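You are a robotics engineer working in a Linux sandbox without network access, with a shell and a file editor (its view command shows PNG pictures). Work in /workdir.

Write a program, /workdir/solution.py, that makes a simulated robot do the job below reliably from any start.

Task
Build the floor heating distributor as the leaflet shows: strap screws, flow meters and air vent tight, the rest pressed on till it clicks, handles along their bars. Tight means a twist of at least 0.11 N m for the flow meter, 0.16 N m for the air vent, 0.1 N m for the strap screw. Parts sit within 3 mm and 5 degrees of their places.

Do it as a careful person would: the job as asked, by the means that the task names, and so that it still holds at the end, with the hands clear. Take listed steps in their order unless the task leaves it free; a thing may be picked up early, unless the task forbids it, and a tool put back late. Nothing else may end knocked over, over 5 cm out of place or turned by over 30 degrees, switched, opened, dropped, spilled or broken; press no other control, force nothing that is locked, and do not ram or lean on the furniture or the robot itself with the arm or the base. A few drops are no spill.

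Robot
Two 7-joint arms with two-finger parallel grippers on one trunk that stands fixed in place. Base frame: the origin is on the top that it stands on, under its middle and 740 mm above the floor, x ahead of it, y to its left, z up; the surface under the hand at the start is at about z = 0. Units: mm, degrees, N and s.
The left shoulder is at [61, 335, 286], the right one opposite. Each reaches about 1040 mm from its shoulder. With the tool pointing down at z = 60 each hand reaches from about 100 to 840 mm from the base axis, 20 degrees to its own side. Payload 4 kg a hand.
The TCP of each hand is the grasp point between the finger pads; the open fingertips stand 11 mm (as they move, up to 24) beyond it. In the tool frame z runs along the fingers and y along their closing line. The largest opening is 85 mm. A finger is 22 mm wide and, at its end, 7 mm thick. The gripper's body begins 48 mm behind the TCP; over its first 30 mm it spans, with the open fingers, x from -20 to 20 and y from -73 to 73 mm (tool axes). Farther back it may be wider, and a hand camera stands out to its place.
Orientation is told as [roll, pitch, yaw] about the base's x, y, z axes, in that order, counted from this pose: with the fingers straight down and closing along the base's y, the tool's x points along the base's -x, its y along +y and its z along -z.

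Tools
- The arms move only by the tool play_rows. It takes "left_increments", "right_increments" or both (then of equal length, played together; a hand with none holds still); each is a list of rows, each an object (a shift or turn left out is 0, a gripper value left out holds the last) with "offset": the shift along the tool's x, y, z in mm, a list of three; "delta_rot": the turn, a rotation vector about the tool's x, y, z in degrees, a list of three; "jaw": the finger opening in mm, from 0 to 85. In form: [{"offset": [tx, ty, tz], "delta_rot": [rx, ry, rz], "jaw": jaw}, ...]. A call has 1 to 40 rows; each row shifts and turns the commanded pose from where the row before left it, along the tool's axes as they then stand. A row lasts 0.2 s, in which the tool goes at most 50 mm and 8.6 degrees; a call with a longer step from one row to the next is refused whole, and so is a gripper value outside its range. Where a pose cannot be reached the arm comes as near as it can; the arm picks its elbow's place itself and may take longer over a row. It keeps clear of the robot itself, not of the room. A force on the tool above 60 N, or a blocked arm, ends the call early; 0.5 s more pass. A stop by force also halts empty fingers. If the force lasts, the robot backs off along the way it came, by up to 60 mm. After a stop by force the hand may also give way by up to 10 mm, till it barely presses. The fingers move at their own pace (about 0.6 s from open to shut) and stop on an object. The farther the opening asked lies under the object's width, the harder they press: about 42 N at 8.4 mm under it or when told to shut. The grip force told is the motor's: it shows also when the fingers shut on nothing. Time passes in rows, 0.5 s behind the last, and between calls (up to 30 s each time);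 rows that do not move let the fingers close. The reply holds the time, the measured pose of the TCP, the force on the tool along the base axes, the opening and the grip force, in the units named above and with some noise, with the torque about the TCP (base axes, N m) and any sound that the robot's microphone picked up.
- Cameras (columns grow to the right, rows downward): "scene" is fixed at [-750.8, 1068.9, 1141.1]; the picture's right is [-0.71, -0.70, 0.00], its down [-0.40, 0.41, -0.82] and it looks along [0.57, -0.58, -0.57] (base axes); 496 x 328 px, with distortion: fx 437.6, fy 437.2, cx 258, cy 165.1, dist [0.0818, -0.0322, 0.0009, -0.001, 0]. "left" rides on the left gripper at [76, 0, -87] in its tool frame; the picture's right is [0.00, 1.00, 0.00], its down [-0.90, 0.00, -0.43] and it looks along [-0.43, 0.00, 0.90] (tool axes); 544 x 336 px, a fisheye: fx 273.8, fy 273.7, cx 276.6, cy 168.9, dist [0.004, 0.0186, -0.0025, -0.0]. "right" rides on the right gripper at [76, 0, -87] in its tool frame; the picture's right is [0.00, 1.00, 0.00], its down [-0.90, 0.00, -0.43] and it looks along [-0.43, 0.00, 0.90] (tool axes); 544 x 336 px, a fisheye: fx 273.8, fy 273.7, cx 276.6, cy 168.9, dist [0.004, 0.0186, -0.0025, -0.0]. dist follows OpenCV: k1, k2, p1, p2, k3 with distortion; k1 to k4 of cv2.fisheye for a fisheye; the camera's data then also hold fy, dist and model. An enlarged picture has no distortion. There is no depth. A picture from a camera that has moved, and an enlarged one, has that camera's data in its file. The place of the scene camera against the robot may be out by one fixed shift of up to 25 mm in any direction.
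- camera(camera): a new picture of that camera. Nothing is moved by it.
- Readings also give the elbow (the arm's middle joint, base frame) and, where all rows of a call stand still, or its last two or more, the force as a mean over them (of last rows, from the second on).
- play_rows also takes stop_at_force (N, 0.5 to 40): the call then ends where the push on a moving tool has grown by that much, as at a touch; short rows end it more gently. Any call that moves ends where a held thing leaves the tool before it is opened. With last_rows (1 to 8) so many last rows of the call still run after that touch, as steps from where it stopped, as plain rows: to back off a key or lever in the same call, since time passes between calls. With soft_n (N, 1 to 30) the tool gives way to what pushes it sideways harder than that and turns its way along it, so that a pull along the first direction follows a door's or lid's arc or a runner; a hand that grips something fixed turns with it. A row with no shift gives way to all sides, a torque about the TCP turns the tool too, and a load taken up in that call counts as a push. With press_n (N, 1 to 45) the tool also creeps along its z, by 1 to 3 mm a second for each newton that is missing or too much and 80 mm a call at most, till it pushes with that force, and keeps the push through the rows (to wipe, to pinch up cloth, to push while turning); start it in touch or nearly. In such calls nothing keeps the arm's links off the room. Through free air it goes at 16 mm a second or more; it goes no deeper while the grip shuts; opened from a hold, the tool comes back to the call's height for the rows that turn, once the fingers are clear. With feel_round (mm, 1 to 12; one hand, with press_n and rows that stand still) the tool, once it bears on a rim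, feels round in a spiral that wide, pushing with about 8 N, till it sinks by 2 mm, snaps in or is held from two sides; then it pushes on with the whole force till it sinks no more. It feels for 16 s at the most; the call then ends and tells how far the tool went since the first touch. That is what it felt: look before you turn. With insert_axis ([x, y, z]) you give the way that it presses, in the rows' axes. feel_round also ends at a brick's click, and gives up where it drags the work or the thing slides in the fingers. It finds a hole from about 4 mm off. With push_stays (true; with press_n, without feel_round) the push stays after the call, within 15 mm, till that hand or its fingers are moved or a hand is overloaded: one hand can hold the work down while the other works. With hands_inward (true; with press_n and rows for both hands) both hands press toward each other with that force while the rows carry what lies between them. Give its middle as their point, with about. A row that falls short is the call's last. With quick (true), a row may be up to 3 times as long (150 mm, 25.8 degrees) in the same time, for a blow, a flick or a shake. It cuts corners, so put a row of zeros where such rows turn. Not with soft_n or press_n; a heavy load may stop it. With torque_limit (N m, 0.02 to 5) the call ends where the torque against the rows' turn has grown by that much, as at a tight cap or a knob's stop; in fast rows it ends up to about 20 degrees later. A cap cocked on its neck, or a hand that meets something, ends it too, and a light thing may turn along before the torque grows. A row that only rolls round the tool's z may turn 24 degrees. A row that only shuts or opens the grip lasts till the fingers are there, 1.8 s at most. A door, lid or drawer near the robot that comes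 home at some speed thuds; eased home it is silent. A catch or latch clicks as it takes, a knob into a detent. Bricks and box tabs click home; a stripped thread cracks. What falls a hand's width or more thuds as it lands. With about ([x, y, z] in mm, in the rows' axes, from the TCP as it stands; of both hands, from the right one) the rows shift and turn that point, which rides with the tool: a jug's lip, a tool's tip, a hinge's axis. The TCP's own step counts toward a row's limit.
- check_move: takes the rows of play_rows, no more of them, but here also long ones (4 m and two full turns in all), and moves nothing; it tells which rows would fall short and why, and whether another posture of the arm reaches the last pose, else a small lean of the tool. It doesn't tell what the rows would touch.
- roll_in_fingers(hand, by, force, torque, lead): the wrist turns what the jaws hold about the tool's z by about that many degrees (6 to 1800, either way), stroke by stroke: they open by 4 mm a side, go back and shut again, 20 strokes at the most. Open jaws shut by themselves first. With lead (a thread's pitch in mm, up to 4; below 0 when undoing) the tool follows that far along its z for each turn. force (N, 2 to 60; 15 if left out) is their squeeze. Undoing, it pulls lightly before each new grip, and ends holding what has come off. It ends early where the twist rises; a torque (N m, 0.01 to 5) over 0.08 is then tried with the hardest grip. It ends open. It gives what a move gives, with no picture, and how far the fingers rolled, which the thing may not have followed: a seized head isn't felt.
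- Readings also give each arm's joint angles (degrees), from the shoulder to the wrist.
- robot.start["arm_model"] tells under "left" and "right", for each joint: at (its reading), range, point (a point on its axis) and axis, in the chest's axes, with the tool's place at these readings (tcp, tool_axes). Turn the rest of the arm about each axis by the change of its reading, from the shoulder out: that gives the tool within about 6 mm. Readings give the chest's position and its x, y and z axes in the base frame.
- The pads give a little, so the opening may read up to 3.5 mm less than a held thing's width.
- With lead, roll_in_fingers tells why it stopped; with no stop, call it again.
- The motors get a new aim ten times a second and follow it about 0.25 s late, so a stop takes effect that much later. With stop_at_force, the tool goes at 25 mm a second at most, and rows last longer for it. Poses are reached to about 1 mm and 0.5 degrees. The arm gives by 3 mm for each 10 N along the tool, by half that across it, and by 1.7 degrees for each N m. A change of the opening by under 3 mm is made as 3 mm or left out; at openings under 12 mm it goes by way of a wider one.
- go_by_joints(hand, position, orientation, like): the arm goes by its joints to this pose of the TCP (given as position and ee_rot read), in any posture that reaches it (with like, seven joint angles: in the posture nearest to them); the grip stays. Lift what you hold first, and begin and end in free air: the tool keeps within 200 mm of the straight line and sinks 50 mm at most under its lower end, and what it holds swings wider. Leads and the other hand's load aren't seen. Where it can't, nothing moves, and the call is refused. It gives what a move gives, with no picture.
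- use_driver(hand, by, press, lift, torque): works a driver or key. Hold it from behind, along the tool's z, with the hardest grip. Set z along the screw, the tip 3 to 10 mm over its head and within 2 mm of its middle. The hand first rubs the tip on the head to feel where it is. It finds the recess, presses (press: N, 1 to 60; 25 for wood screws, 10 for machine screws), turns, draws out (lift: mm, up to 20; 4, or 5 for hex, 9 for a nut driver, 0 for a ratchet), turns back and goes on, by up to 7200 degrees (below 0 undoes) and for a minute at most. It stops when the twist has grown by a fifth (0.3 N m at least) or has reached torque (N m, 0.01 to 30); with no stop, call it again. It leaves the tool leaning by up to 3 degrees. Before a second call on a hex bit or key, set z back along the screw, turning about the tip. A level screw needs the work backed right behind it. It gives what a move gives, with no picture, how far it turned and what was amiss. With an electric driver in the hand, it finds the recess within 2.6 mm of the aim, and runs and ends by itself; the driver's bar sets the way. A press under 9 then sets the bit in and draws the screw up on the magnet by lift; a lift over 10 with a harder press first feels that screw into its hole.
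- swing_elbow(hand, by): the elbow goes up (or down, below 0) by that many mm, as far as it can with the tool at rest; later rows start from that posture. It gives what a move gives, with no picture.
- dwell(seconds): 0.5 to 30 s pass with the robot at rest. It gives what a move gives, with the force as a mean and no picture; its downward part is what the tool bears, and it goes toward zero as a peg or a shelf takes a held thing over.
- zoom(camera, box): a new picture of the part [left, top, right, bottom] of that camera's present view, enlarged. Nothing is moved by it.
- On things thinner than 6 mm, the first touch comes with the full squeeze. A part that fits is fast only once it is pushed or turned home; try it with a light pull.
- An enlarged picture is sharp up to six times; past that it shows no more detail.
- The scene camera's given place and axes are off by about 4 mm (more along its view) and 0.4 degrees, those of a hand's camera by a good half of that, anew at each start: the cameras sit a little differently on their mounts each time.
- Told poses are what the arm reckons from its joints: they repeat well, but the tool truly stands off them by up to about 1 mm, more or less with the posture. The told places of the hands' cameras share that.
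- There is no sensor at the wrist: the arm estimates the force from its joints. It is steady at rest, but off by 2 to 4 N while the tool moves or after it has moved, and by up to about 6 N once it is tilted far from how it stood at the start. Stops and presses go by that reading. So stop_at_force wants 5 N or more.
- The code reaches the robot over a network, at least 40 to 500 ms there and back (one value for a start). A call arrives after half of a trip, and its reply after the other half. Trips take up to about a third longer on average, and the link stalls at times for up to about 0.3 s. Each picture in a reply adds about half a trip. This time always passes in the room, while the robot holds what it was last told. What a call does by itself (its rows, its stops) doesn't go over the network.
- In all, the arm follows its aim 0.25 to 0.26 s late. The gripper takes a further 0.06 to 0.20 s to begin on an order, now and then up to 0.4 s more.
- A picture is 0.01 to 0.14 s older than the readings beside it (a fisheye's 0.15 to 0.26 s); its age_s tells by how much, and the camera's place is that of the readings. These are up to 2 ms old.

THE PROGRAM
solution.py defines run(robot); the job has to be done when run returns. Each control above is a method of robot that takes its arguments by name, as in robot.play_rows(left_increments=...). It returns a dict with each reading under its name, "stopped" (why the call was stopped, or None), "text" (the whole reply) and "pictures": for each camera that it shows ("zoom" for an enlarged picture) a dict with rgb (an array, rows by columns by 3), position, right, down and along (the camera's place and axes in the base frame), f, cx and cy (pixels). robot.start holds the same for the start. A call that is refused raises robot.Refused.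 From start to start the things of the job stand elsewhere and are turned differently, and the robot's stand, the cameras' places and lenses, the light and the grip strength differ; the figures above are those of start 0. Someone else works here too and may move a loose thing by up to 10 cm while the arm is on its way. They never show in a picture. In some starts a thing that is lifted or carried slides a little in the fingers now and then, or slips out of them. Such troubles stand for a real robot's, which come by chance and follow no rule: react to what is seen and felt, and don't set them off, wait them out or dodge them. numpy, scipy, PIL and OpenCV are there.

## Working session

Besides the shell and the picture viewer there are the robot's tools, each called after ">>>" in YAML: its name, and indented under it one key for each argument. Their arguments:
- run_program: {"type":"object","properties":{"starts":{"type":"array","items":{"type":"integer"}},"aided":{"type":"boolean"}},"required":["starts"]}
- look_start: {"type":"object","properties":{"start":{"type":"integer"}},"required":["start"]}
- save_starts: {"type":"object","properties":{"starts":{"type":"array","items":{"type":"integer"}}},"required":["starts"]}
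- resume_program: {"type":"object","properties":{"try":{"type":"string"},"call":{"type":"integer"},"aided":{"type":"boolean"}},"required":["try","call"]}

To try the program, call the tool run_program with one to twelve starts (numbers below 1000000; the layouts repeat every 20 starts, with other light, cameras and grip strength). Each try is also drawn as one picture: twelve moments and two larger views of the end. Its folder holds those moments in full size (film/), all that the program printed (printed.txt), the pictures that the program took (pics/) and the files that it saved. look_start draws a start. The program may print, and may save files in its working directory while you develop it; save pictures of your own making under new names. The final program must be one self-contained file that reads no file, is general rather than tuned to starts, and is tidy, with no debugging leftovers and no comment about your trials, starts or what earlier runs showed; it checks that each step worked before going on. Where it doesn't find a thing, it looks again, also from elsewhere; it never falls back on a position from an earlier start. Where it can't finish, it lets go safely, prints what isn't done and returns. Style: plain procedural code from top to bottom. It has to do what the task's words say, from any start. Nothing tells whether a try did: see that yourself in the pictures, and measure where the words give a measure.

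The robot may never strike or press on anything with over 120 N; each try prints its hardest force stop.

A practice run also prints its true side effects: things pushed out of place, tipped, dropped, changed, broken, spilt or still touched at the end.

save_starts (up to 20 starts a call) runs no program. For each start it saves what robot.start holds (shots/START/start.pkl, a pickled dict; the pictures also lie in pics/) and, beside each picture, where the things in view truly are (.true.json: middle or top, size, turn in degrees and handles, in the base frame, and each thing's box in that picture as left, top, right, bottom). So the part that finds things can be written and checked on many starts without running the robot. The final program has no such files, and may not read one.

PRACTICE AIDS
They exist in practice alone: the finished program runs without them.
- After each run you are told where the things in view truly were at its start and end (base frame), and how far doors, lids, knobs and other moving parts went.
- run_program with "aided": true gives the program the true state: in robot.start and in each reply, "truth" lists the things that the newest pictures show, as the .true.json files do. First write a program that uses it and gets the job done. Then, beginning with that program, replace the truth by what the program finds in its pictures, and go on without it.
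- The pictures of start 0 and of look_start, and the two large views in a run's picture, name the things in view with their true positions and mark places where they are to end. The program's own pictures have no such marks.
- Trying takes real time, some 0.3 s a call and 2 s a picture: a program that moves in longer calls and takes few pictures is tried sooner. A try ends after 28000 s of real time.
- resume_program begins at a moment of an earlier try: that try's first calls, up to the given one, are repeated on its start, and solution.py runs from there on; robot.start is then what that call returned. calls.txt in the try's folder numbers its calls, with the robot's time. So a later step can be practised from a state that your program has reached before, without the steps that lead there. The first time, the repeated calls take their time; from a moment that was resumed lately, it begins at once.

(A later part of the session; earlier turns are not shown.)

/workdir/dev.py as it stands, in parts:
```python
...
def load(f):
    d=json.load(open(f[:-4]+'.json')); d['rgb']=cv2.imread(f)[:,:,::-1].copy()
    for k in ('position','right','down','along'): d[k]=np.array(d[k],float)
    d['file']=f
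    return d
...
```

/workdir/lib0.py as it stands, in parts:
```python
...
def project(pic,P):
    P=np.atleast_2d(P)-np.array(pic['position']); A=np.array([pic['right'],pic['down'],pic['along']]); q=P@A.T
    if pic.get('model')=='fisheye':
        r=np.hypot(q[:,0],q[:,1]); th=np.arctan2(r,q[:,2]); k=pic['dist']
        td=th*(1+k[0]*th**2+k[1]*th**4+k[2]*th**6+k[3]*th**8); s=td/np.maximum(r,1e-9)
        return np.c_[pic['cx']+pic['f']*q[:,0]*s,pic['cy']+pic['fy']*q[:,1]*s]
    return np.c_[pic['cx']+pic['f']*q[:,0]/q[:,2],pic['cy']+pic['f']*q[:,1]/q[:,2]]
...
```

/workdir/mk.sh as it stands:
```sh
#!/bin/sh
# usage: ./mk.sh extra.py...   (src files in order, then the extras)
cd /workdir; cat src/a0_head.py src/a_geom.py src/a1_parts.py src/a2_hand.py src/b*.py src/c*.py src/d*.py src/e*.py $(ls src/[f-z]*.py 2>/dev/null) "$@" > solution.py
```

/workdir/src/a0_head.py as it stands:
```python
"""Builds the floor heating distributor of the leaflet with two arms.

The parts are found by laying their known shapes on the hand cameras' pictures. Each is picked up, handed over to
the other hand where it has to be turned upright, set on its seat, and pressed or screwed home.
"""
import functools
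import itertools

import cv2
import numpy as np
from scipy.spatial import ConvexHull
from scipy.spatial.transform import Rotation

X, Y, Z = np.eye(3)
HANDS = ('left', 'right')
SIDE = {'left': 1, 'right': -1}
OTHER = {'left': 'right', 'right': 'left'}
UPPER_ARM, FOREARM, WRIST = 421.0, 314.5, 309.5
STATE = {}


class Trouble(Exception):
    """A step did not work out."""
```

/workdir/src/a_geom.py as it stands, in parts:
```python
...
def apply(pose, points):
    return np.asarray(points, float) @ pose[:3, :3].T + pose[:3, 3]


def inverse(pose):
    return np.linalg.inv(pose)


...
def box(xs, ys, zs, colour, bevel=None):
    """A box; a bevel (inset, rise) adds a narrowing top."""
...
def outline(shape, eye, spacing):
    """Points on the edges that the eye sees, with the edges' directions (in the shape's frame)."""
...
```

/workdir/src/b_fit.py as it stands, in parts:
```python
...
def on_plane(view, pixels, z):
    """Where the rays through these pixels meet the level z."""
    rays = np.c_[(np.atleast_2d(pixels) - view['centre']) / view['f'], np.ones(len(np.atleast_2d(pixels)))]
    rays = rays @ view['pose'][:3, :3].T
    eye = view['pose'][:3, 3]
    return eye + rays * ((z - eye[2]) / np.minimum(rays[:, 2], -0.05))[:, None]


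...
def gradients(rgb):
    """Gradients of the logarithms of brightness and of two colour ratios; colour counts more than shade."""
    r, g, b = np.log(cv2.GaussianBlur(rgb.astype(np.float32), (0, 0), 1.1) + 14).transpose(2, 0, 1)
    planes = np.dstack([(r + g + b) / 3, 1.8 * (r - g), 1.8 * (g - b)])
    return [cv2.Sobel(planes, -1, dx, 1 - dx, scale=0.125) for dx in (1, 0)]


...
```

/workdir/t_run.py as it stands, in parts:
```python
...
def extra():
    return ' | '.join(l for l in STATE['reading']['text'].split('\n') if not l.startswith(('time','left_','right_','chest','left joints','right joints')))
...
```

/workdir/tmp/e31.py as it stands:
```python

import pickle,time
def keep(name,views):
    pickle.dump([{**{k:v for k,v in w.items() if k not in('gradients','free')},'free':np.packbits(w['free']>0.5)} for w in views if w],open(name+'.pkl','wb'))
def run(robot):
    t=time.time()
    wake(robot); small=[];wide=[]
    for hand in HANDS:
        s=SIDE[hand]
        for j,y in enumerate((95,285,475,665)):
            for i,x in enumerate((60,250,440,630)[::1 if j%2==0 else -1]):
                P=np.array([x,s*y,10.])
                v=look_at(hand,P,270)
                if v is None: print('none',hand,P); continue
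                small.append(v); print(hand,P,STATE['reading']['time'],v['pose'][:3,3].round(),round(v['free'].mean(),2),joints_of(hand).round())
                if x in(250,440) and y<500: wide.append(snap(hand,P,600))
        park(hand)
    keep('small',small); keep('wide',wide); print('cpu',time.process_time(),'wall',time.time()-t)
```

>>> run_program:
  starts: [0,1]

```text
start 0: the program ran to its end; ended at 186 s after 128 calls; force stops 0; side effects: none; picture: runs/031_start0/film.png
truly, at the start (base frame, mm): flow bar middle [175.0, 99.0, 36.0], turned -61.0 degrees; return bar middle [346.0, -275.0, 42.0], turned 0.0 degrees; bracket strap middle [428.0, 118.0, 8.0], turned -110.0 degrees; bracket strap middle [482.0, -115.0, 8.0], turned 8.0 degrees; flow meter middle [241.0, 284.0, 10.0], turned -1.0 degrees; flow meter middle [315.0, 339.0, 10.0], turned 84.0 degrees; flow meter middle [283.0, 422.0, 10.0], turned -78.0 degrees; lock ring middle [444.0, 500.0, 8.0], turned -90.0 degrees; lock ring middle [306.0, 520.0, 8.0], turned -89.0 degrees; lock ring middle [512.0, 243.0, 8.0], turned -26.0 degrees; valve actuator middle [433.0, -357.0, 20.0], turned 13.0 degrees; valve actuator middle [314.0, -391.0, 20.0], turned -123.0 degrees; valve actuator middle [285.0, -467.0, 20.0], turned -40.0 degrees; red valve handle middle [553.0, 415.0, 11.0], turned 56.0 degrees; blue valve handle middle [235.0, -347.0, 11.0], turned 152.0 degrees; strap screw middle [210.0, 392.0, 4.0], turned 113.0 degrees
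truly, at the end (base frame, mm): flow bar middle [175.0, 99.0, 36.0], turned -61.0 degrees; return bar middle [346.0, -275.0, 42.0], turned 0.0 degrees; bracket strap middle [428.0, 118.0, 8.0], turned -110.0 degrees; bracket strap middle [482.0, -115.0, 8.0], turned 8.0 degrees; flow meter middle [241.0, 284.0, 10.0], turned -1.0 degrees; flow meter middle [315.0, 339.0, 10.0], turned 84.0 degrees; flow meter middle [283.0, 422.0, 10.0], turned -78.0 degrees; lock ring middle [444.0, 500.0, 8.0], turned -90.0 degrees; lock ring middle [306.0, 520.0, 8.0], turned -89.0 degrees; lock ring middle [512.0, 243.0, 8.0], turned -26.0 degrees; valve actuator middle [433.0, -357.0, 20.0], turned 13.0 degrees; valve actuator middle [314.0, -391.0, 20.0], turned -123.0 degrees; valve actuator middle [285.0, -467.0, 20.0], turned -40.0 degrees; red valve handle middle [553.0, 415.0, 11.0], turned 56.0 degrees; blue valve handle middle [235.0, -347.0, 11.0], turned 152.0 degrees; strap screw middle [210.0, 392.0, 4.0], turned 113.0 degrees
285.  10.] 48.4 [629. 286. 510.] 0.97 [ 5. 17.  1. 70. -1. 77.  1.]
left [440. 285.  10.] 51.8 [439. 284. 511.] 0.97 [ 6. -9. -1. 98.  0. 75.  0.]
left [250. 285.  10.] 55.4 [250. 285. 511.] 0.97 [ 11. -35.  -0. 111.  -0.  88.   1.]
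left [ 60. 285.  10.] 62.5 [ 60. 114. 481.] 0.79 [ 86. -22.  -2. 106.  -0. 100.   2.]
left [ 60. 475.  10.] 74.5 [ 60. 476. 510.] 0.93 [-93. -42.   0. 112.  -1.  94.   3.]
left [250. 475.  10.] 79.1 [250. 475. 510.] 0.97 [-38. -29.   0. 110.   0.  84.   0.]
left [440. 475.  10.] 82.6 [439. 475. 511.] 0.97 [-21.  -6.   0.  96.   0.  74.   0.]
left [630. 475.  10.] 86.3 [629. 475. 511.] 0.97 [-15.  20.  -2.  66.   1.  78.  -1.]
left [630. 665.  10.] 90.8 [629. 665. 510.] 0.97 [-30.  31.   0.  48.  -0.  85.   0.]
left [440. 665.  10.] 94.6 [440. 665. 511.] 0.97 [-38.   8.   4.  82.  -1.  75.   1.]
left [250. 665.  10.] 97.8 [250. 665. 511.] 0.97 [-58.  -8.   2.  98.   0.  75.   0.]
left [ 60. 665.  10.] 101.1 [ 59. 666. 510.] 0.97 [-87. -15.   3. 103.   1.  77.  -0.]
right [ 60. -95.  10.] 113.7 [ 60. -95. 510.] 0.72 [ 86. -30.  -1. 110.  -1.  84.   3.]
right [250. -95.  10.] 117.5 [249. -94. 510.] 0.97 [ 50. -20.  -1. 106.  -0.  79.   0.]
right [440. -95.  10.] 120.8 [439. -95. 510.] 0.97 [33. -0.  2. 91.  0. 74.  0.]
right [630. -95.  10.] 124.7 [629. -94. 510.] 0.97 [23. 24.  2. 60. -1. 81.  1.]
right [ 630. -285.   10.] 127.8 [ 630. -284.  509.] 0.97 [ 6. 17.  2. 70. -0. 78.  0.]
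right [ 440. -285.   10.] 131.2 [ 440. -284.  510.] 0.97 [ 6. -9. -0. 98.  0. 75.  0.]
right [ 250. -285.   10.] 134.9 [ 250. -286.  510.] 0.97 [ 11. -35.   0. 112.  -1.  88.   2.]
right [  60. -285.   10.] 142.1 [  60. -114.  480.] 0.79 [ 86. -22.  -2. 106.  -0. 100.   2.]
right [  60. -475.   10.] 154.2 [  60. -475.  510.] 0.93 [-96. -42.   0. 112.  -2.  95.   6.]
right [ 250. -475.   10.] 159.0 [ 249. -475.  510.] 0.97 [-38. -29.   0. 110.   0.  84.   0.]
right [ 440. -475.   10.] 162.5 [ 439. -475.  510.] 0.97 [-21.  -6.  -0.  96.  -0.  74.   0.]
right [ 630. -475.   10.] 166.3 [ 630. -474.  510.] 0.97 [-16.  20.  -2.  66.   1.  79.  -1.]
right [ 630. -665.   10.] 170.8 [ 629. -665.  510.] 0.97 [-30.  32.   1.  48.  -0.  86.   0.]
right [ 440. -665.   10.] 174.4 [ 439. -664.  510.] 0.97 [-38.   8.   4.  82.  -1.  75.   1.]
right [ 250. -665.   10.] 179.0 [ 250. -664.  510.] 0.97 [-60.  -9.   1.  98.   0.  75.   0.]
right [  60. -665.   10.] 182.4 [  59. -665.  510.] 0.97 [-87. -16.   2. 103.   1.  77.  -1.]
cpu 5.837491676 wall 160.33248662948608

start 1: the program ran to its end; ended at 200 s after 127 calls; force stops 0; side effects: none; picture: runs/031_start1/film.png
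truly, at the start (base frame, mm): flow bar middle [346.0, 395.0, 42.0], turned 0.0 degrees; return bar middle [312.0, -6.0, 31.0], turned 177.0 degrees; bracket strap middle [489.0, 235.0, 8.0], turned 2.0 degrees; bracket strap middle [475.0, 73.0, 8.0], turned -6.0 degrees; flow meter middle [439.0, 335.0, 10.0], turned 86.0 degrees; flow meter middle [353.0, 564.0, 10.0], turned 34.0 degrees; flow meter middle [126.0, 409.0, 10.0], turned -160.0 degrees; lock ring middle [242.0, 621.0, 8.0], turned -128.0 degrees; lock ring middle [321.0, 631.0, 8.0], turned -119.0 degrees; lock ring middle [169.0, 590.0, 8.0], turned -56.0 degrees; valve actuator middle [366.0, -181.0, 20.0], turned 63.0 degrees; valve actuator middle [158.0, 144.0, 20.0], turned -71.0 degrees; valve actuator middle [233.0, -374.0, 20.0], turned 38.0 degrees; red valve handle middle [648.0, 473.0, 11.0], turned -76.0 degrees; blue valve handle middle [270.0, -268.0, 11.0], turned -69.0 degrees; strap screw middle [348.0, 343.0, 4.0], turned -48.0 degrees
truly, at the end (base frame, mm): flow bar middle [346.0, 395.0, 42.0], turned 0.0 degrees; return bar middle [312.0, -6.0, 31.0], turned 177.0 degrees; bracket strap middle [489.0, 235.0, 8.0], turned 2.0 degrees; bracket strap middle [475.0, 73.0, 8.0], turned -6.0 degrees; flow meter middle [439.0, 335.0, 10.0], turned 86.0 degrees; flow meter middle [353.0, 564.0, 10.0], turned 34.0 degrees; flow meter middle [126.0, 409.0, 10.0], turned -160.0 degrees; lock ring middle [242.0, 621.0, 8.0], turned -128.0 degrees; lock ring middle [321.0, 631.0, 8.0], turned -119.0 degrees; lock ring middle [169.0, 590.0, 8.0], turned -56.0 degrees; valve actuator middle [366.0, -181.0, 20.0], turned 63.0 degrees; valve actuator middle [158.0, 144.0, 20.0],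 turned -71.0 degrees; valve actuator middle [233.0, -374.0, 20.0], turned 38.0 degrees; red valve handle middle [648.0, 473.0, 11.0], turned -76.0 degrees; blue valve handle middle [270.0, -268.0, 11.0], turned -69.0 degrees; strap screw middle [238.0, 516.0, 4.0], turned 152.0 degrees
85.  10.] 50.0 [629. 286. 511.] 0.97 [ 5. 17.  1. 70. -0. 77.  0.]
left [440. 285.  10.] 53.9 [440. 285. 510.] 0.97 [ 5. -9. -1. 98. -0. 75.  0.]
left [250. 285.  10.] 58.1 [250. 285. 510.] 0.97 [ 11. -35.  -0. 112.  -1.  88.   2.]
left [ 60. 285.  10.] 65.9 [ 60. 115. 480.] 0.79 [ 86. -22.  -2. 106.  -0. 100.   2.]
left [ 60. 475.  10.] 78.4 [ 60. 475. 511.] 0.93 [-89. -42.   0. 112.   0.  94.  -0.]
left [250. 475.  10.] 83.2 [250. 475. 510.] 0.97 [-38. -29.   0. 110.   0.  84.   0.]
left [440. 475.  10.] 87.3 [440. 475. 510.] 0.97 [-22.  -5.  -0.  96.   0.  75.   0.]
left [630. 475.  10.] 91.8 [629. 476. 510.] 0.97 [-14.  20.  -0.  66.  -0.  78.   0.]
left [630. 665.  10.] 96.7 [630. 665. 511.] 0.97 [-30.  32.   2.  48.  -1.  86.   1.]
left [440. 665.  10.] 100.8 [440. 665. 511.] 0.97 [-40.   8.   2.  82.  -0.  75.   0.]
left [250. 665.  10.] 104.2 [249. 665. 510.] 0.97 [-59.  -8.   1.  98.   0.  75.   0.]
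left [ 60. 665.  10.] 108.0 [ 60. 664. 511.] 0.97 [-87. -16.   2. 103.   1.  77.  -1.]
right [ 60. -95.  10.] 121.3 [ 60. -95. 510.] 0.72 [ 86. -30.  -1. 110.  -1.  84.   3.]
right [250. -95.  10.] 125.4 [249. -94. 510.] 0.97 [ 50. -20.  -0. 106.  -0.  79.   1.]
right [440. -95.  10.] 129.6 [440. -94. 510.] 0.97 [33.  0.  1. 90.  0. 74.  0.]
right [630. -95.  10.] 134.1 [630. -94. 510.] 0.97 [23. 24.  1. 60. -0. 81.  0.]
right [ 630. -285.   10.] 137.6 [ 629. -284.  510.] 0.97 [ 5. 17.  1. 70. -1. 78.  1.]
right [ 440. -285.   10.] 141.4 [ 439. -284.  510.] 0.97 [ 6. -9. -1. 98. -0. 75.  0.]
right [ 250. -285.   10.] 145.7 [ 249. -285.  510.] 0.97 [ 11. -35.  -0. 112.  -1.  88.   2.]
right [  60. -285.   10.] 153.5 [  60. -114.  480.] 0.79 [ 86. -22.  -2. 106.  -0. 100.   2.]
right [  60. -475.   10.] 166.3 [  60. -474.  510.] 0.93 [-96. -42.   0. 112.  -2.  94.   5.]
right [ 250. -475.   10.] 171.4 [ 250. -473.  510.] 0.97 [-37. -29.   0. 110.   0.  84.   0.]
right [ 440. -475.   10.] 175.6 [ 440. -474.  510.] 0.97 [-22.  -5.  -0.  96.  -0.  74.   0.]
right [ 630. -475.   10.] 180.1 [ 630. -474.  510.] 0.97 [-14.  20.   0.  66.   0.  79.   0.]
right [ 630. -665.   10.] 185.0 [ 630. -664.  510.] 0.97 [-30.  31.   1.  48.  -1.  85.   0.]
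right [ 440. -665.   10.] 189.1 [ 440. -664.  510.] 0.97 [-40.   8.   2.  82.  -1.  75.   1.]
right [ 250. -665.   10.] 192.7 [ 250. -664.  510.] 0.97 [-60.  -8.   1.  98.  -0.  75.   0.]
right [  60. -665.   10.] 196.5 [  60. -664.  510.] 0.97 [-87. -15.   2. 103.   1.  77.  -1.]
cpu 5.629345846 wall 173.9724338054657
```

```bash
cd /workdir; cat > dv2.py <<'EOF'
import pickle,glob,re,os,sys,time,json
os.chdir('/workdir')
for f in ['src/a0_head.py','src/a_geom.py','src/a1_parts.py','src/a2_hand.py']+sorted(glob.glob('src/[b-z]*.py')): exec(compile(open(f).read(),f,'exec'))
def views_of(run,name='small'):
    vs=pickle.load(open(f'{run}/{name}.pkl','rb'))
    for v in vs:
        h,w=v['rgb'].shape[:2]; v['free']=np.unpackbits(v['free'])[:h*w].reshape(h,w).astype(np.float32); v['gradients']=gradients(v['rgb'])
    return vs
def mosaic(vs,z=10,s=1.0,box=(-70,760,-790,790)):
    xs=np.arange(box[1],box[0],-1/s); ys=np.arange(box[3],box[2],-1/s); P=np.dstack([*np.meshgrid(xs,ys,indexing='ij'),np.full((len(xs),len(ys)),z)])
    out=np.zeros(P.shape,np.uint8); best=np.full(P.shape[:2],1e9)
    for v in vs:
        u=project(v,P).astype(np.float32); c=on_plane(v,[272,272],z)[0]
        d=np.abs(P[...,:2]-c[:2]).max(2)+1e3*(cv2.remap(v['free'],u,None,1)<0.99); m=d<best
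        out[m]=cv2.remap(v['rgb'],u,None,1)[m]; best[m]=d[m]
    return out[:,:,::-1].copy()
def overlay(view,items,s=1,gain=1.1,colour=(0,255,0)):
    im=cv2.resize(np.clip(view['rgb'][:,:,::-1]*gain,0,255).astype(np.uint8),None,fx=s,fy=s)
    for shape,pose in items:
        eye=apply(inverse(pose),view['pose'][:3,3]); sc=view['f']/np.linalg.norm(eye)
        P,_=outline(shape,eye,3/sc/s)
        for u in project(view,apply(pose,P)):
            x,y=((u+0.5)*s-0.5).round().astype(int)
            if 0<=x<im.shape[1] and 0<=y<im.shape[0]: im[y,x]=colour
    return im
def sheet(ims,cols,out):
    H=max(i.shape[0] for i in ims);W=max(i.shape[1] for i in ims); M=np.zeros((-(-len(ims)//cols)*H,cols*W,3),np.uint8)
    for k,i in enumerate(ims): M[k//cols*H:k//cols*H+i.shape[0],k%cols*W:k%cols*W+i.shape[1]]=i
    cv2.imwrite(out,M)
EOF
python - <<'EOF'
exec(open('/workdir/dv2.py').read())
cv2.imwrite('tmp/m.png',mosaic(views_of('runs/031_start1')))
EOF
sed -i 's/; print(hand,P,STATE.*$//' tmp/e31.py; ./mk.sh tmp/e31.py; du -sh runs/031_start1; df -h . | tail -1
```

```text
60M	runs/031_start1
/dev/vda        252G  1.9G   80G   3% /
```

View /workdir/tmp/m.png

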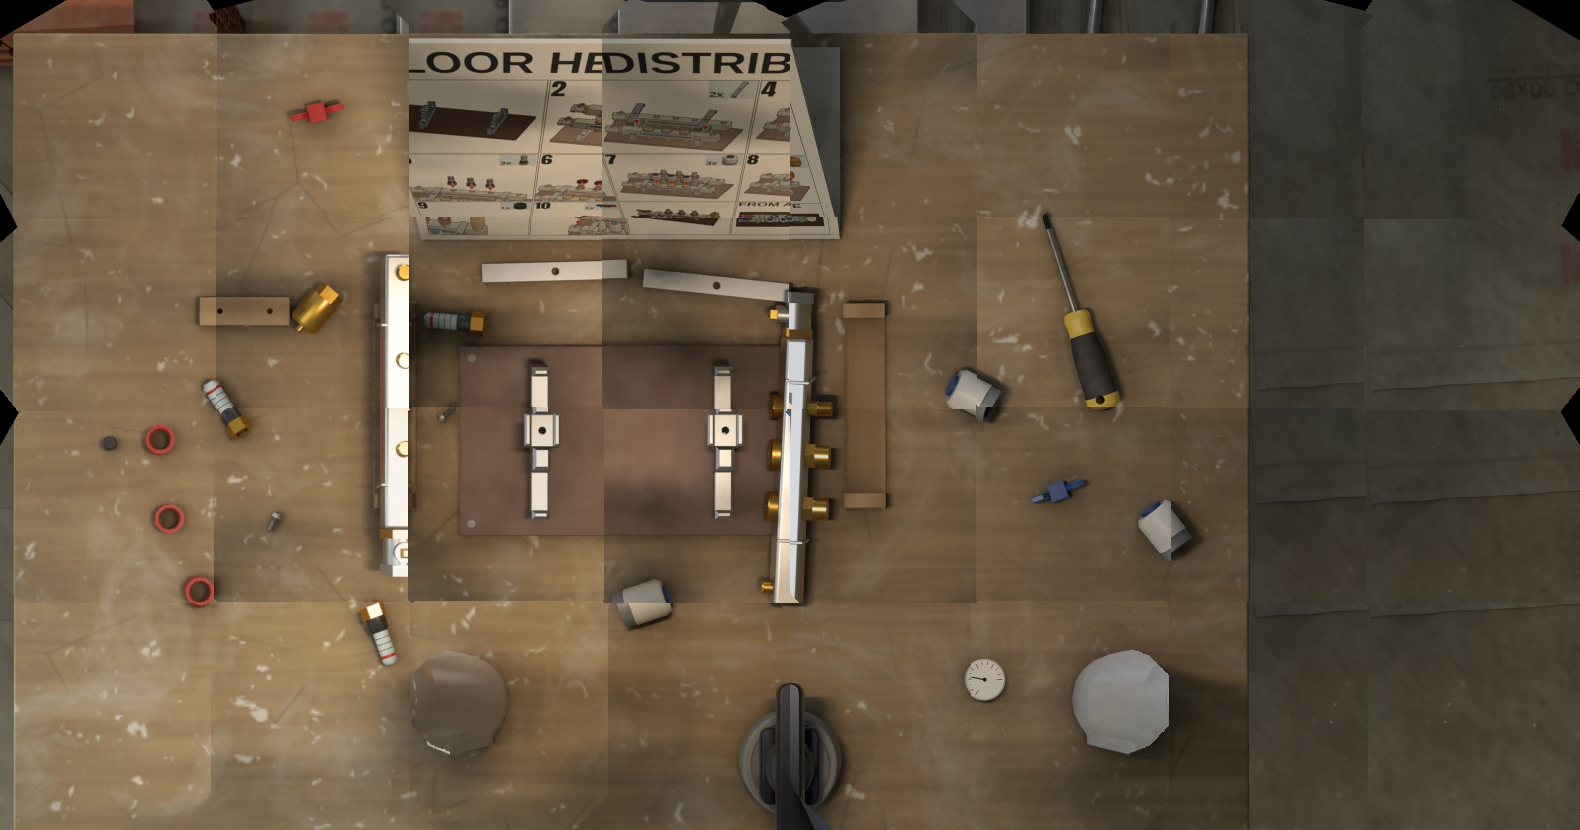

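>>> run_program:
  starts: [22,43,64,85,106,127,148,169,190]

```text
start 22: the program ran to its end; ended at 209 s after 128 calls; force stops 0; side effects: none; picture: runs/032_start22/film.png
truly, at the start (base frame, mm): flow bar middle [381.0, 390.0, 20.0], turned 160.0 degrees; return bar middle [346.0, -175.0, 42.0], turned 0.0 degrees; bracket strap middle [487.0, 171.0, 8.0], turned -4.0 degrees; bracket strap middle [131.0, 79.0, 8.0], turned 154.0 degrees; flow meter middle [300.0, 256.0, 10.0], turned 60.0 degrees; flow meter middle [440.0, 153.0, 10.0], turned 71.0 degrees; flow meter middle [311.0, 581.0, 10.0], turned 18.0 degrees; lock ring middle [322.0, 510.0, 8.0], turned -65.0 degrees; lock ring middle [207.0, 83.0, 8.0], turned 111.0 degrees; lock ring middle [415.0, 465.0, 8.0], turned 13.0 degrees; valve actuator middle [313.0, -353.0, 20.0], turned -65.0 degrees; valve actuator middle [285.0, -256.0, 20.0], turned 112.0 degrees; valve actuator middle [394.0, -324.0, 20.0], turned -66.0 degrees; red valve handle middle [192.0, 201.0, 11.0], turned -138.0 degrees; blue valve handle middle [201.0, -449.0, 11.0], turned 79.0 degrees; strap screw middle [294.0, 527.0, 4.0], turned 52.0 degrees
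truly, at the end (base frame, mm): flow bar middle [381.0, 390.0, 20.0], turned 160.0 degrees; return bar middle [346.0, -175.0, 42.0], turned 0.0 degrees; bracket strap middle [487.0, 171.0, 8.0], turned -4.0 degrees; bracket strap middle [131.0, 79.0, 8.0], turned 154.0 degrees; flow meter middle [300.0, 256.0, 10.0], turned 60.0 degrees; flow meter middle [440.0, 153.0, 10.0], turned 71.0 degrees; flow meter middle [311.0, 581.0, 10.0], turned 18.0 degrees; lock ring middle [322.0, 510.0, 8.0], turned -65.0 degrees; lock ring middle [207.0, 83.0, 8.0], turned 111.0 degrees; lock ring middle [415.0, 465.0, 8.0], turned 13.0 degrees; valve actuator middle [313.0, -353.0, 20.0], turned -65.0 degrees; valve actuator middle [285.0, -256.0, 20.0], turned 112.0 degrees; valve actuator middle [394.0, -324.0, 20.0], turned -66.0 degrees; red valve handle middle [192.0, 201.0, 11.0], turned -138.0 degrees; blue valve handle middle [201.0, -449.0, 11.0], turned 79.0 degrees; strap screw middle [294.0, 527.0, 4.0], turned 52.0 degrees
cpu 17.417122377 wall 322.10740542411804

start 43: the program ran to its end; ended at 212 s after 128 calls; force stops 0; side effects: none; picture: runs/032_start43/film.png
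truly, at the start (base frame, mm): flow bar middle [324.0, 284.0, 42.0], turned 1.0 degrees; return bar middle [346.0, -175.0, 42.0], turned 0.0 degrees; bracket strap middle [609.0, 376.0, 8.0], turned -155.0 degrees; bracket strap middle [577.0, -277.0, 8.0], turned -89.0 degrees; flow meter middle [440.0, 547.0, 10.0], turned 47.0 degrees; flow meter middle [301.0, 623.0, 10.0], turned 76.0 degrees; flow meter middle [485.0, 354.0, 10.0], turned 92.0 degrees; lock ring middle [133.0, 492.0, 8.0], turned -138.0 degrees; lock ring middle [515.0, 552.0, 8.0], turned -90.0 degrees; lock ring middle [335.0, 482.0, 8.0], turned 42.0 degrees; valve actuator middle [198.0, -1.0, 20.0], turned 78.0 degrees; valve actuator middle [184.0, -75.0, 20.0], turned -176.0 degrees; valve actuator middle [279.0, -318.0, 20.0], turned -99.0 degrees; red valve handle middle [252.0, 486.0, 11.0], turned -153.0 degrees; blue valve handle middle [133.0, -61.0, 11.0], turned -69.0 degrees; strap screw middle [533.0, 417.0, 4.0], turned 173.0 degrees
truly, at the end (base frame, mm): flow bar middle [324.0, 284.0, 42.0], turned 1.0 degrees; return bar middle [346.0, -175.0, 42.0], turned 0.0 degrees; bracket strap middle [609.0, 376.0, 8.0], turned -155.0 degrees; bracket strap middle [577.0, -277.0, 8.0], turned -89.0 degrees; flow meter middle [440.0, 547.0, 10.0], turned 47.0 degrees; flow meter middle [301.0, 623.0, 10.0], turned 76.0 degrees; flow meter middle [485.0, 354.0, 10.0], turned 92.0 degrees; lock ring middle [133.0, 492.0, 8.0], turned -138.0 degrees; lock ring middle [515.0, 552.0, 8.0], turned -90.0 degrees; lock ring middle [335.0, 482.0, 8.0], turned 42.0 degrees; valve actuator middle [198.0, -1.0, 20.0], turned 78.0 degrees; valve actuator middle [184.0, -75.0, 20.0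], turned -176.0 degrees; valve actuator middle [279.0, -318.0, 20.0], turned -99.0 degrees; red valve handle middle [252.0, 486.0, 11.0], turned -153.0 degrees; blue valve handle middle [133.0, -61.0, 11.0], turned -69.0 degrees; strap screw middle [533.0, 417.0, 4.0], turned 173.0 degrees
cpu 18.125403363 wall 315.6985025405884

start 64: the program ran to its end; ended at 212 s after 128 calls; force stops 0; side effects: none; picture: runs/032_start64/film.png
truly, at the start (base frame, mm): flow bar middle [348.0, 344.0, 26.0], turned -2.0 degrees; return bar middle [346.0, -75.0, 42.0], turned 0.0 degrees; bracket strap middle [449.0, 168.0, 8.0], turned 6.0 degrees; bracket strap middle [140.0, 72.0, 8.0], turned -51.0 degrees; flow meter middle [205.0, 219.0, 10.0], turned 102.0 degrees; flow meter middle [468.0, 611.0, 10.0], turned -72.0 degrees; flow meter middle [361.0, 639.0, 10.0], turned 0.0 degrees; lock ring middle [167.0, 439.0, 8.0], turned 3.0 degrees; lock ring middle [470.0, 450.0, 8.0], turned -147.0 degrees; lock ring middle [143.0, 217.0, 8.0], turned 45.0 degrees; valve actuator middle [63.0, -167.0, 20.0], turned -161.0 degrees; valve actuator middle [78.0, -79.0, 20.0], turned 146.0 degrees; valve actuator middle [442.0, -196.0, 20.0], turned -49.0 degrees; red valve handle middle [126.0, 611.0, 11.0], turned 113.0 degrees; blue valve handle middle [203.0, -248.0, 11.0], turned -155.0 degrees; strap screw middle [344.0, 507.0, 4.0], turned -73.0 degrees
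truly, at the end (base frame, mm): flow bar middle [348.0, 344.0, 26.0], turned -2.0 degrees; return bar middle [346.0, -75.0, 42.0], turned 0.0 degrees; bracket strap middle [449.0, 168.0, 8.0], turned 6.0 degrees; bracket strap middle [140.0, 72.0, 8.0], turned -51.0 degrees; flow meter middle [205.0, 219.0, 10.0], turned 102.0 degrees; flow meter middle [468.0, 611.0, 10.0], turned -72.0 degrees; flow meter middle [361.0, 639.0, 10.0], turned 0.0 degrees; lock ring middle [167.0, 439.0, 8.0], turned 3.0 degrees; lock ring middle [470.0, 450.0, 8.0], turned -147.0 degrees; lock ring middle [143.0, 217.0, 8.0], turned 45.0 degrees; valve actuator middle [63.0, -167.0, 20.0], turned -161.0 degrees; valve actuator middle [78.0, -79.0, 20.0], turned 146.0 degrees; valve actuator middle [442.0, -196.0, 20.0], turned -49.0 degrees; red valve handle middle [126.0, 611.0, 11.0], turned 113.0 degrees; blue valve handle middle [203.0, -248.0, 11.0], turned -155.0 degrees; strap screw middle [344.0, 507.0, 4.0], turned -73.0 degrees
cpu 18.049577772 wall 320.9192705154419

start 85: the program ran to its end; ended at 205 s after 128 calls; force stops 0; side effects: none; picture: runs/032_start85/film.png
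truly, at the start (base frame, mm): flow bar middle [346.0, 95.0, 42.0], turned 0.0 degrees; return bar middle [346.0, -375.0, 42.0], turned 0.0 degrees; bracket strap middle [573.0, 237.0, 8.0], turned -72.0 degrees; bracket strap middle [473.0, -178.0, 8.0], turned -21.0 degrees; flow meter middle [152.0, -161.0, 10.0], turned 56.0 degrees; flow meter middle [364.0, 302.0, 10.0], turned 72.0 degrees; flow meter middle [482.0, -79.0, 10.0], turned -112.0 degrees; lock ring middle [317.0, 158.0, 8.0], turned -11.0 degrees; lock ring middle [534.0, 349.0, 8.0], turned -129.0 degrees; lock ring middle [472.0, 0.0, 8.0], turned -41.0 degrees; valve actuator middle [116.0, -84.0, 20.0], turned 161.0 degrees; valve actuator middle [366.0, -571.0, 20.0], turned -66.0 degrees; red valve handle middle [253.0, 340.0, 11.0], turned -11.0 degrees; blue valve handle middle [254.0, -474.0, 11.0], turned -93.0 degrees; strap screw middle [391.0, 180.0, 4.0], turned -20.0 degrees; strap screw middle [346.0, 381.0, 4.0], turned -175.0 degrees
truly, at the end (base frame, mm): flow bar middle [346.0, 95.0, 42.0], turned 0.0 degrees; return bar middle [346.0, -375.0, 42.0], turned 0.0 degrees; bracket strap middle [573.0, 237.0, 8.0], turned -72.0 degrees; bracket strap middle [473.0, -178.0, 8.0], turned -21.0 degrees; flow meter middle [152.0, -161.0, 10.0], turned 56.0 degrees; flow meter middle [364.0, 302.0, 10.0], turned 72.0 degrees; flow meter middle [482.0, -79.0, 10.0], turned -112.0 degrees; lock ring middle [317.0, 158.0, 8.0], turned -11.0 degrees; lock ring middle [534.0, 349.0, 8.0], turned -129.0 degrees; lock ring middle [472.0, 0.0, 8.0], turned -41.0 degrees; valve actuator middle [44.0, -472.0, 20.0], turned 178.0 degrees; valve actuator middle [116.0, -84.0, 20.0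], turned 161.0 degrees; valve actuator middle [366.0, -571.0, 20.0], turned -66.0 degrees; red valve handle middle [253.0, 340.0, 11.0], turned -11.0 degrees; blue valve handle middle [254.0, -474.0, 11.0], turned -93.0 degrees; strap screw middle [391.0, 180.0, 4.0], turned -20.0 degrees
cpu 17.599115577 wall 313.9949872493744

start 106: the program ran to its end; ended at 201 s after 128 calls; force stops 0; side effects: none; picture: runs/032_start106/film.png
truly, at the start (base frame, mm): flow bar middle [211.0, 453.0, 36.0], turned 1.0 degrees; return bar middle [346.0, -75.0, 42.0], turned 0.0 degrees; bracket strap middle [489.0, 223.0, 8.0], turned 0.0 degrees; bracket strap middle [430.0, 46.0, 8.0], turned 161.0 degrees; flow meter middle [437.0, 695.0, 10.0], turned 53.0 degrees; flow meter middle [136.0, 266.0, 10.0], turned 16.0 degrees; flow meter middle [468.0, 472.0, 10.0], turned -33.0 degrees; lock ring middle [293.0, 638.0, 8.0], turned 100.0 degrees; lock ring middle [213.0, 398.0, 8.0], turned 2.0 degrees; lock ring middle [538.0, 530.0, 8.0], turned -87.0 degrees; valve actuator middle [431.0, -151.0, 20.0], turned -168.0 degrees; valve actuator middle [263.0, -169.0, 20.0], turned -138.0 degrees; valve actuator middle [204.0, 19.0, 20.0], turned -99.0 degrees; red valve handle middle [175.0, 706.0, 11.0], turned -2.0 degrees; blue valve handle middle [367.0, -251.0, 11.0], turned -5.0 degrees; strap screw middle [277.0, 579.0, 4.0], turned -35.0 degrees
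truly, at the end (base frame, mm): flow bar middle [211.0, 453.0, 36.0], turned 1.0 degrees; return bar middle [346.0, -75.0, 42.0], turned 0.0 degrees; bracket strap middle [489.0, 223.0, 8.0], turned 0.0 degrees; bracket strap middle [430.0, 46.0, 8.0], turned 161.0 degrees; flow meter middle [437.0, 695.0, 10.0], turned 53.0 degrees; flow meter middle [136.0, 266.0, 10.0], turned 16.0 degrees; flow meter middle [468.0, 472.0, 10.0], turned -33.0 degrees; lock ring middle [293.0, 638.0, 8.0], turned 100.0 degrees; lock ring middle [213.0, 398.0, 8.0], turned 2.0 degrees; lock ring middle [538.0, 530.0, 8.0], turned -87.0 degrees; valve actuator middle [431.0, -151.0, 20.0], turned -168.0 degrees; valve actuator middle [263.0, -169.0, 20.0], turned -138.0 degrees; valve actuator middle [204.0, 19.0, 20.0], turned -99.0 degrees; red valve handle middle [175.0, 706.0, 11.0], turned -2.0 degrees; blue valve handle middle [367.0, -251.0, 11.0], turned -5.0 degrees; strap screw middle [277.0, 579.0, 4.0], turned -35.0 degrees
cpu 20.587631999 wall 306.9737021923065

start 127: the program did not end by itself; ended at 161 s after 115 calls; force stops 0; side effects: none; picture: runs/032_start127/film.png
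truly, at the start (base frame, mm): flow bar middle [346.0, 95.0, 42.0], turned 0.0 degrees; return bar middle [459.0, -413.0, 36.0], turned -170.0 degrees; bracket strap middle [455.0, -59.0, 8.0], turned 177.0 degrees; bracket strap middle [429.0, -269.0, 8.0], turned -33.0 degrees; flow meter middle [404.0, 414.0, 10.0], turned 96.0 degrees; flow meter middle [135.0, -91.0, 10.0], turned -62.0 degrees; flow meter middle [298.0, 273.0, 10.0], turned 74.0 degrees; lock ring middle [210.0, 23.0, 8.0], turned -127.0 degrees; lock ring middle [126.0, -20.0, 8.0], turned -31.0 degrees; lock ring middle [548.0, 124.0, 8.0], turned 14.0 degrees; valve actuator middle [152.0, -233.0, 20.0], turned 62.0 degrees; valve actuator middle [216.0, -541.0, 20.0], turned -123.0 degrees; valve actuator middle [325.0, -531.0, 20.0], turned 102.0 degrees; red valve handle middle [277.0, 196.0, 11.0], turned 34.0 degrees; blue valve handle middle [479.0, -552.0, 11.0], turned -160.0 degrees; strap screw middle [153.0, 43.0, 4.0], turned 106.0 degrees
truly, at the end (base frame, mm): flow bar middle [346.0, 95.0, 42.0], turned 0.0 degrees; return bar middle [459.0, -413.0, 36.0], turned -170.0 degrees; bracket strap middle [455.0, -59.0, 8.0], turned 177.0 degrees; bracket strap middle [429.0, -269.0, 8.0], turned -33.0 degrees; flow meter middle [404.0, 414.0, 10.0], turned 96.0 degrees; flow meter middle [135.0, -91.0, 10.0], turned -62.0 degrees; flow meter middle [298.0, 273.0, 10.0], turned 74.0 degrees; lock ring middle [210.0, 23.0, 8.0], turned -127.0 degrees; lock ring middle [126.0, -20.0, 8.0], turned -31.0 degrees; lock ring middle [548.0, 124.0, 8.0], turned 14.0 degrees; valve actuator middle [152.0, -233.0, 20.0], turned 62.0 degrees; valve actuator middle [216.0, -541.0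, 20.0], turned -123.0 degrees; valve actuator middle [325.0, -531.0, 20.0], turned 102.0 degrees; red valve handle middle [277.0, 196.0, 11.0], turned 34.0 degrees; blue valve handle middle [479.0, -552.0, 11.0], turned -160.0 degrees; strap screw middle [153.0, 43.0, 4.0], turned 106.0 degrees

start 148: the program ran to its end; ended at 197 s after 127 calls; force stops 0; side effects: none; picture: runs/032_start148/film.png
truly, at the start (base frame, mm): flow bar middle [203.0, -60.0, 36.0], turned -100.0 degrees; return bar middle [346.0, -375.0, 42.0], turned 0.0 degrees; bracket strap middle [489.0, -46.0, 8.0], turned 173.0 degrees; bracket strap middle [470.0, -259.0, 8.0], turned 0.0 degrees; flow meter middle [424.0, 60.0, 10.0], turned -121.0 degrees; flow meter middle [352.0, 192.0, 10.0], turned 160.0 degrees; flow meter middle [369.0, 412.0, 10.0], turned -14.0 degrees; lock ring middle [438.0, 4.0, 8.0], turned -151.0 degrees; lock ring middle [582.0, 195.0, 8.0], turned 44.0 degrees; lock ring middle [74.0, 52.0, 8.0], turned -21.0 degrees; valve actuator middle [265.0, -469.0, 20.0], turned 69.0 degrees; valve actuator middle [186.0, -446.0, 20.0], turned 166.0 degrees; valve actuator middle [556.0, -517.0, 20.0], turned -42.0 degrees; red valve handle middle [303.0, 332.0, 11.0], turned -133.0 degrees; blue valve handle middle [467.0, -520.0, 11.0], turned -104.0 degrees; strap screw middle [179.0, 147.0, 4.0], turned 98.0 degrees
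truly, at the end (base frame, mm): flow bar middle [203.0, -60.0, 36.0], turned -100.0 degrees; return bar middle [346.0, -375.0, 42.0], turned 0.0 degrees; bracket strap middle [489.0, -46.0, 8.0], turned 173.0 degrees; bracket strap middle [470.0, -259.0, 8.0], turned 0.0 degrees; flow meter middle [424.0, 60.0, 10.0], turned -121.0 degrees; flow meter middle [352.0, 192.0, 10.0], turned 160.0 degrees; flow meter middle [369.0, 412.0, 10.0], turned -14.0 degrees; lock ring middle [438.0, 4.0, 8.0], turned -151.0 degrees; lock ring middle [582.0, 195.0, 8.0], turned 44.0 degrees; lock ring middle [74.0, 52.0, 8.0], turned -21.0 degrees; valve actuator middle [265.0, -469.0, 20.0], turned 69.0 degrees; valve actuator middle [186.0, -446.0, 20.0], turned 166.0 degrees; valve actuator middle [556.0, -517.0, 20.0], turned -42.0 degrees; red valve handle middle [303.0, 332.0, 11.0], turned -133.0 degrees; blue valve handle middle [467.0, -520.0, 11.0], turned -104.0 degrees; strap screw middle [179.0, 147.0, 4.0], turned 98.0 degrees
cpu 20.365890028 wall 308.1653711795807

start 169: the program ran to its end; ended at 192 s after 128 calls; force stops 0; side effects: none; picture: runs/032_start169/film.png
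truly, at the start (base frame, mm): flow bar middle [346.0, 95.0, 42.0], turned 0.0 degrees; return bar middle [346.0, -375.0, 42.0], turned 0.0 degrees; bracket strap middle [460.0, -59.0, 8.0], turned -172.0 degrees; bracket strap middle [459.0, -239.0, 8.0], turned 8.0 degrees; flow meter middle [349.0, 328.0, 10.0], turned 71.0 degrees; flow meter middle [596.0, 161.0, 10.0], turned -121.0 degrees; flow meter middle [323.0, 207.0, 10.0], turned 131.0 degrees; lock ring middle [168.0, -118.0, 8.0], turned 164.0 degrees; lock ring middle [249.0, 402.0, 8.0], turned -132.0 degrees; lock ring middle [8.0, 135.0, 8.0], turned 37.0 degrees; valve actuator middle [22.0, -421.0, 20.0], turned 52.0 degrees; valve actuator middle [237.0, -483.0, 20.0], turned 26.0 degrees; valve actuator middle [436.0, -447.0, 20.0], turned 19.0 degrees; red valve handle middle [220.0, 239.0, 11.0], turned -126.0 degrees; blue valve handle middle [338.0, -519.0, 11.0], turned -13.0 degrees; strap screw middle [519.0, 226.0, 4.0], turned 7.0 degrees
truly, at the end (base frame, mm): flow bar middle [346.0, 95.0, 42.0], turned 0.0 degrees; return bar middle [346.0, -375.0, 42.0], turned 0.0 degrees; bracket strap middle [460.0, -59.0, 8.0], turned -172.0 degrees; bracket strap middle [459.0, -239.0, 8.0], turned 8.0 degrees; flow meter middle [349.0, 328.0, 10.0], turned 71.0 degrees; flow meter middle [596.0, 161.0, 10.0], turned -121.0 degrees; flow meter middle [323.0, 207.0, 10.0], turned 131.0 degrees; lock ring middle [168.0, -118.0, 8.0], turned 164.0 degrees; lock ring middle [249.0, 402.0, 8.0], turned -132.0 degrees; lock ring middle [8.0, 135.0, 8.0], turned 37.0 degrees; valve actuator middle [22.0, -421.0, 20.0], turned 52.0 degrees; valve actuator middle [237.0, -483.0, 20.0],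 turned 26.0 degrees; valve actuator middle [436.0, -447.0, 20.0], turned 19.0 degrees; red valve handle middle [220.0, 239.0, 11.0], turned -126.0 degrees; blue valve handle middle [338.0, -519.0, 11.0], turned -13.0 degrees; strap screw middle [411.0, 40.0, 4.0], turned -65.0 degrees
cpu 17.335595794 wall 302.80963492393494

start 190: the program ran to its end; ended at 213 s after 127 calls; force stops 0; side effects: none; picture: runs/032_start190/film.png
truly, at the start (base frame, mm): flow bar middle [346.0, 195.0, 42.0], turned 0.0 degrees; return bar middle [346.0, -275.0, 42.0], turned 0.0 degrees; bracket strap middle [452.0, 71.0, 8.0], turned 0.0 degrees; bracket strap middle [227.0, 73.0, 9.0], turned -15.0 degrees; flow meter middle [216.0, 420.0, 10.0], turned 122.0 degrees; flow meter middle [574.0, 228.0, 10.0], turned -32.0 degrees; flow meter middle [257.0, 535.0, 10.0], turned 147.0 degrees; lock ring middle [459.0, 438.0, 8.0], turned 13.0 degrees; lock ring middle [149.0, 105.0, 8.0], turned 154.0 degrees; lock ring middle [148.0, 157.0, 8.0], turned 102.0 degrees; valve actuator middle [377.0, -433.0, 20.0], turned 79.0 degrees; valve actuator middle [191.0, -59.0, 20.0], turned 59.0 degrees; valve actuator middle [27.0, -237.0, 20.0], turned -17.0 degrees; red valve handle middle [296.0, 354.0, 11.0], turned 27.0 degrees; blue valve handle middle [73.0, -73.0, 11.0], turned -9.0 degrees; strap screw middle [406.0, 261.0, 4.0], turned -4.0 degrees
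truly, at the end (base frame, mm): flow bar middle [346.0, 195.0, 42.0], turned 0.0 degrees; return bar middle [346.0, -275.0, 42.0], turned 0.0 degrees; bracket strap middle [452.0, 71.0, 8.0], turned 0.0 degrees; bracket strap middle [227.0, 73.0, 9.0], turned -15.0 degrees; flow meter middle [216.0, 420.0, 10.0], turned 122.0 degrees; flow meter middle [574.0, 228.0, 10.0], turned -32.0 degrees; flow meter middle [257.0, 535.0, 10.0], turned 147.0 degrees; lock ring middle [459.0, 438.0, 8.0], turned 13.0 degrees; lock ring middle [149.0, 105.0, 8.0], turned 154.0 degrees; lock ring middle [148.0, 157.0, 8.0], turned 102.0 degrees; valve actuator middle [377.0, -433.0, 20.0], turned 79.0 degrees; valve actuator middle [191.0, -59.0, 20.0], turned 59.0 degrees; valve actuator middle [27.0, -237.0, 20.0], turned -17.0 degrees; red valve handle middle [296.0, 354.0, 11.0], turned 27.0 degrees; blue valve handle middle [73.0, -73.0, 11.0], turned -9.0 degrees; strap screw middle [406.0, 261.0, 4.0], turned -4.0 degrees
cpu 17.668614866 wall 313.14693880081177
```

```bash
cd /workdir; cat runs/032_start127/printed.txt | tail -3; tail -3 runs/032_start127/calls.txt | cut -c1-200; dmesg 2>/dev/null | tail -3; free -m; cat /sys/fs/cgroup/memory.events 2>/dev/null; sed -i "s/small.append(v)/v.pop('gradients'); v['free']=v['free']>0.5; small.append(v)/; s/wide.append(snap(hand,P,600))/wide.append(snap(hand,P,600)); wide[-1].pop('gradients')/" tmp/e31.py; ./mk.sh tmp/e31.py
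```

```text
113 159.4 s go_by_joints
114 160.3 s play_rows
115 160.5 s zoom
               total        used        free      shared  buff/cache   available
Mem:            3984         346        3346          13         513        3638
Swap:              0           0           0
```

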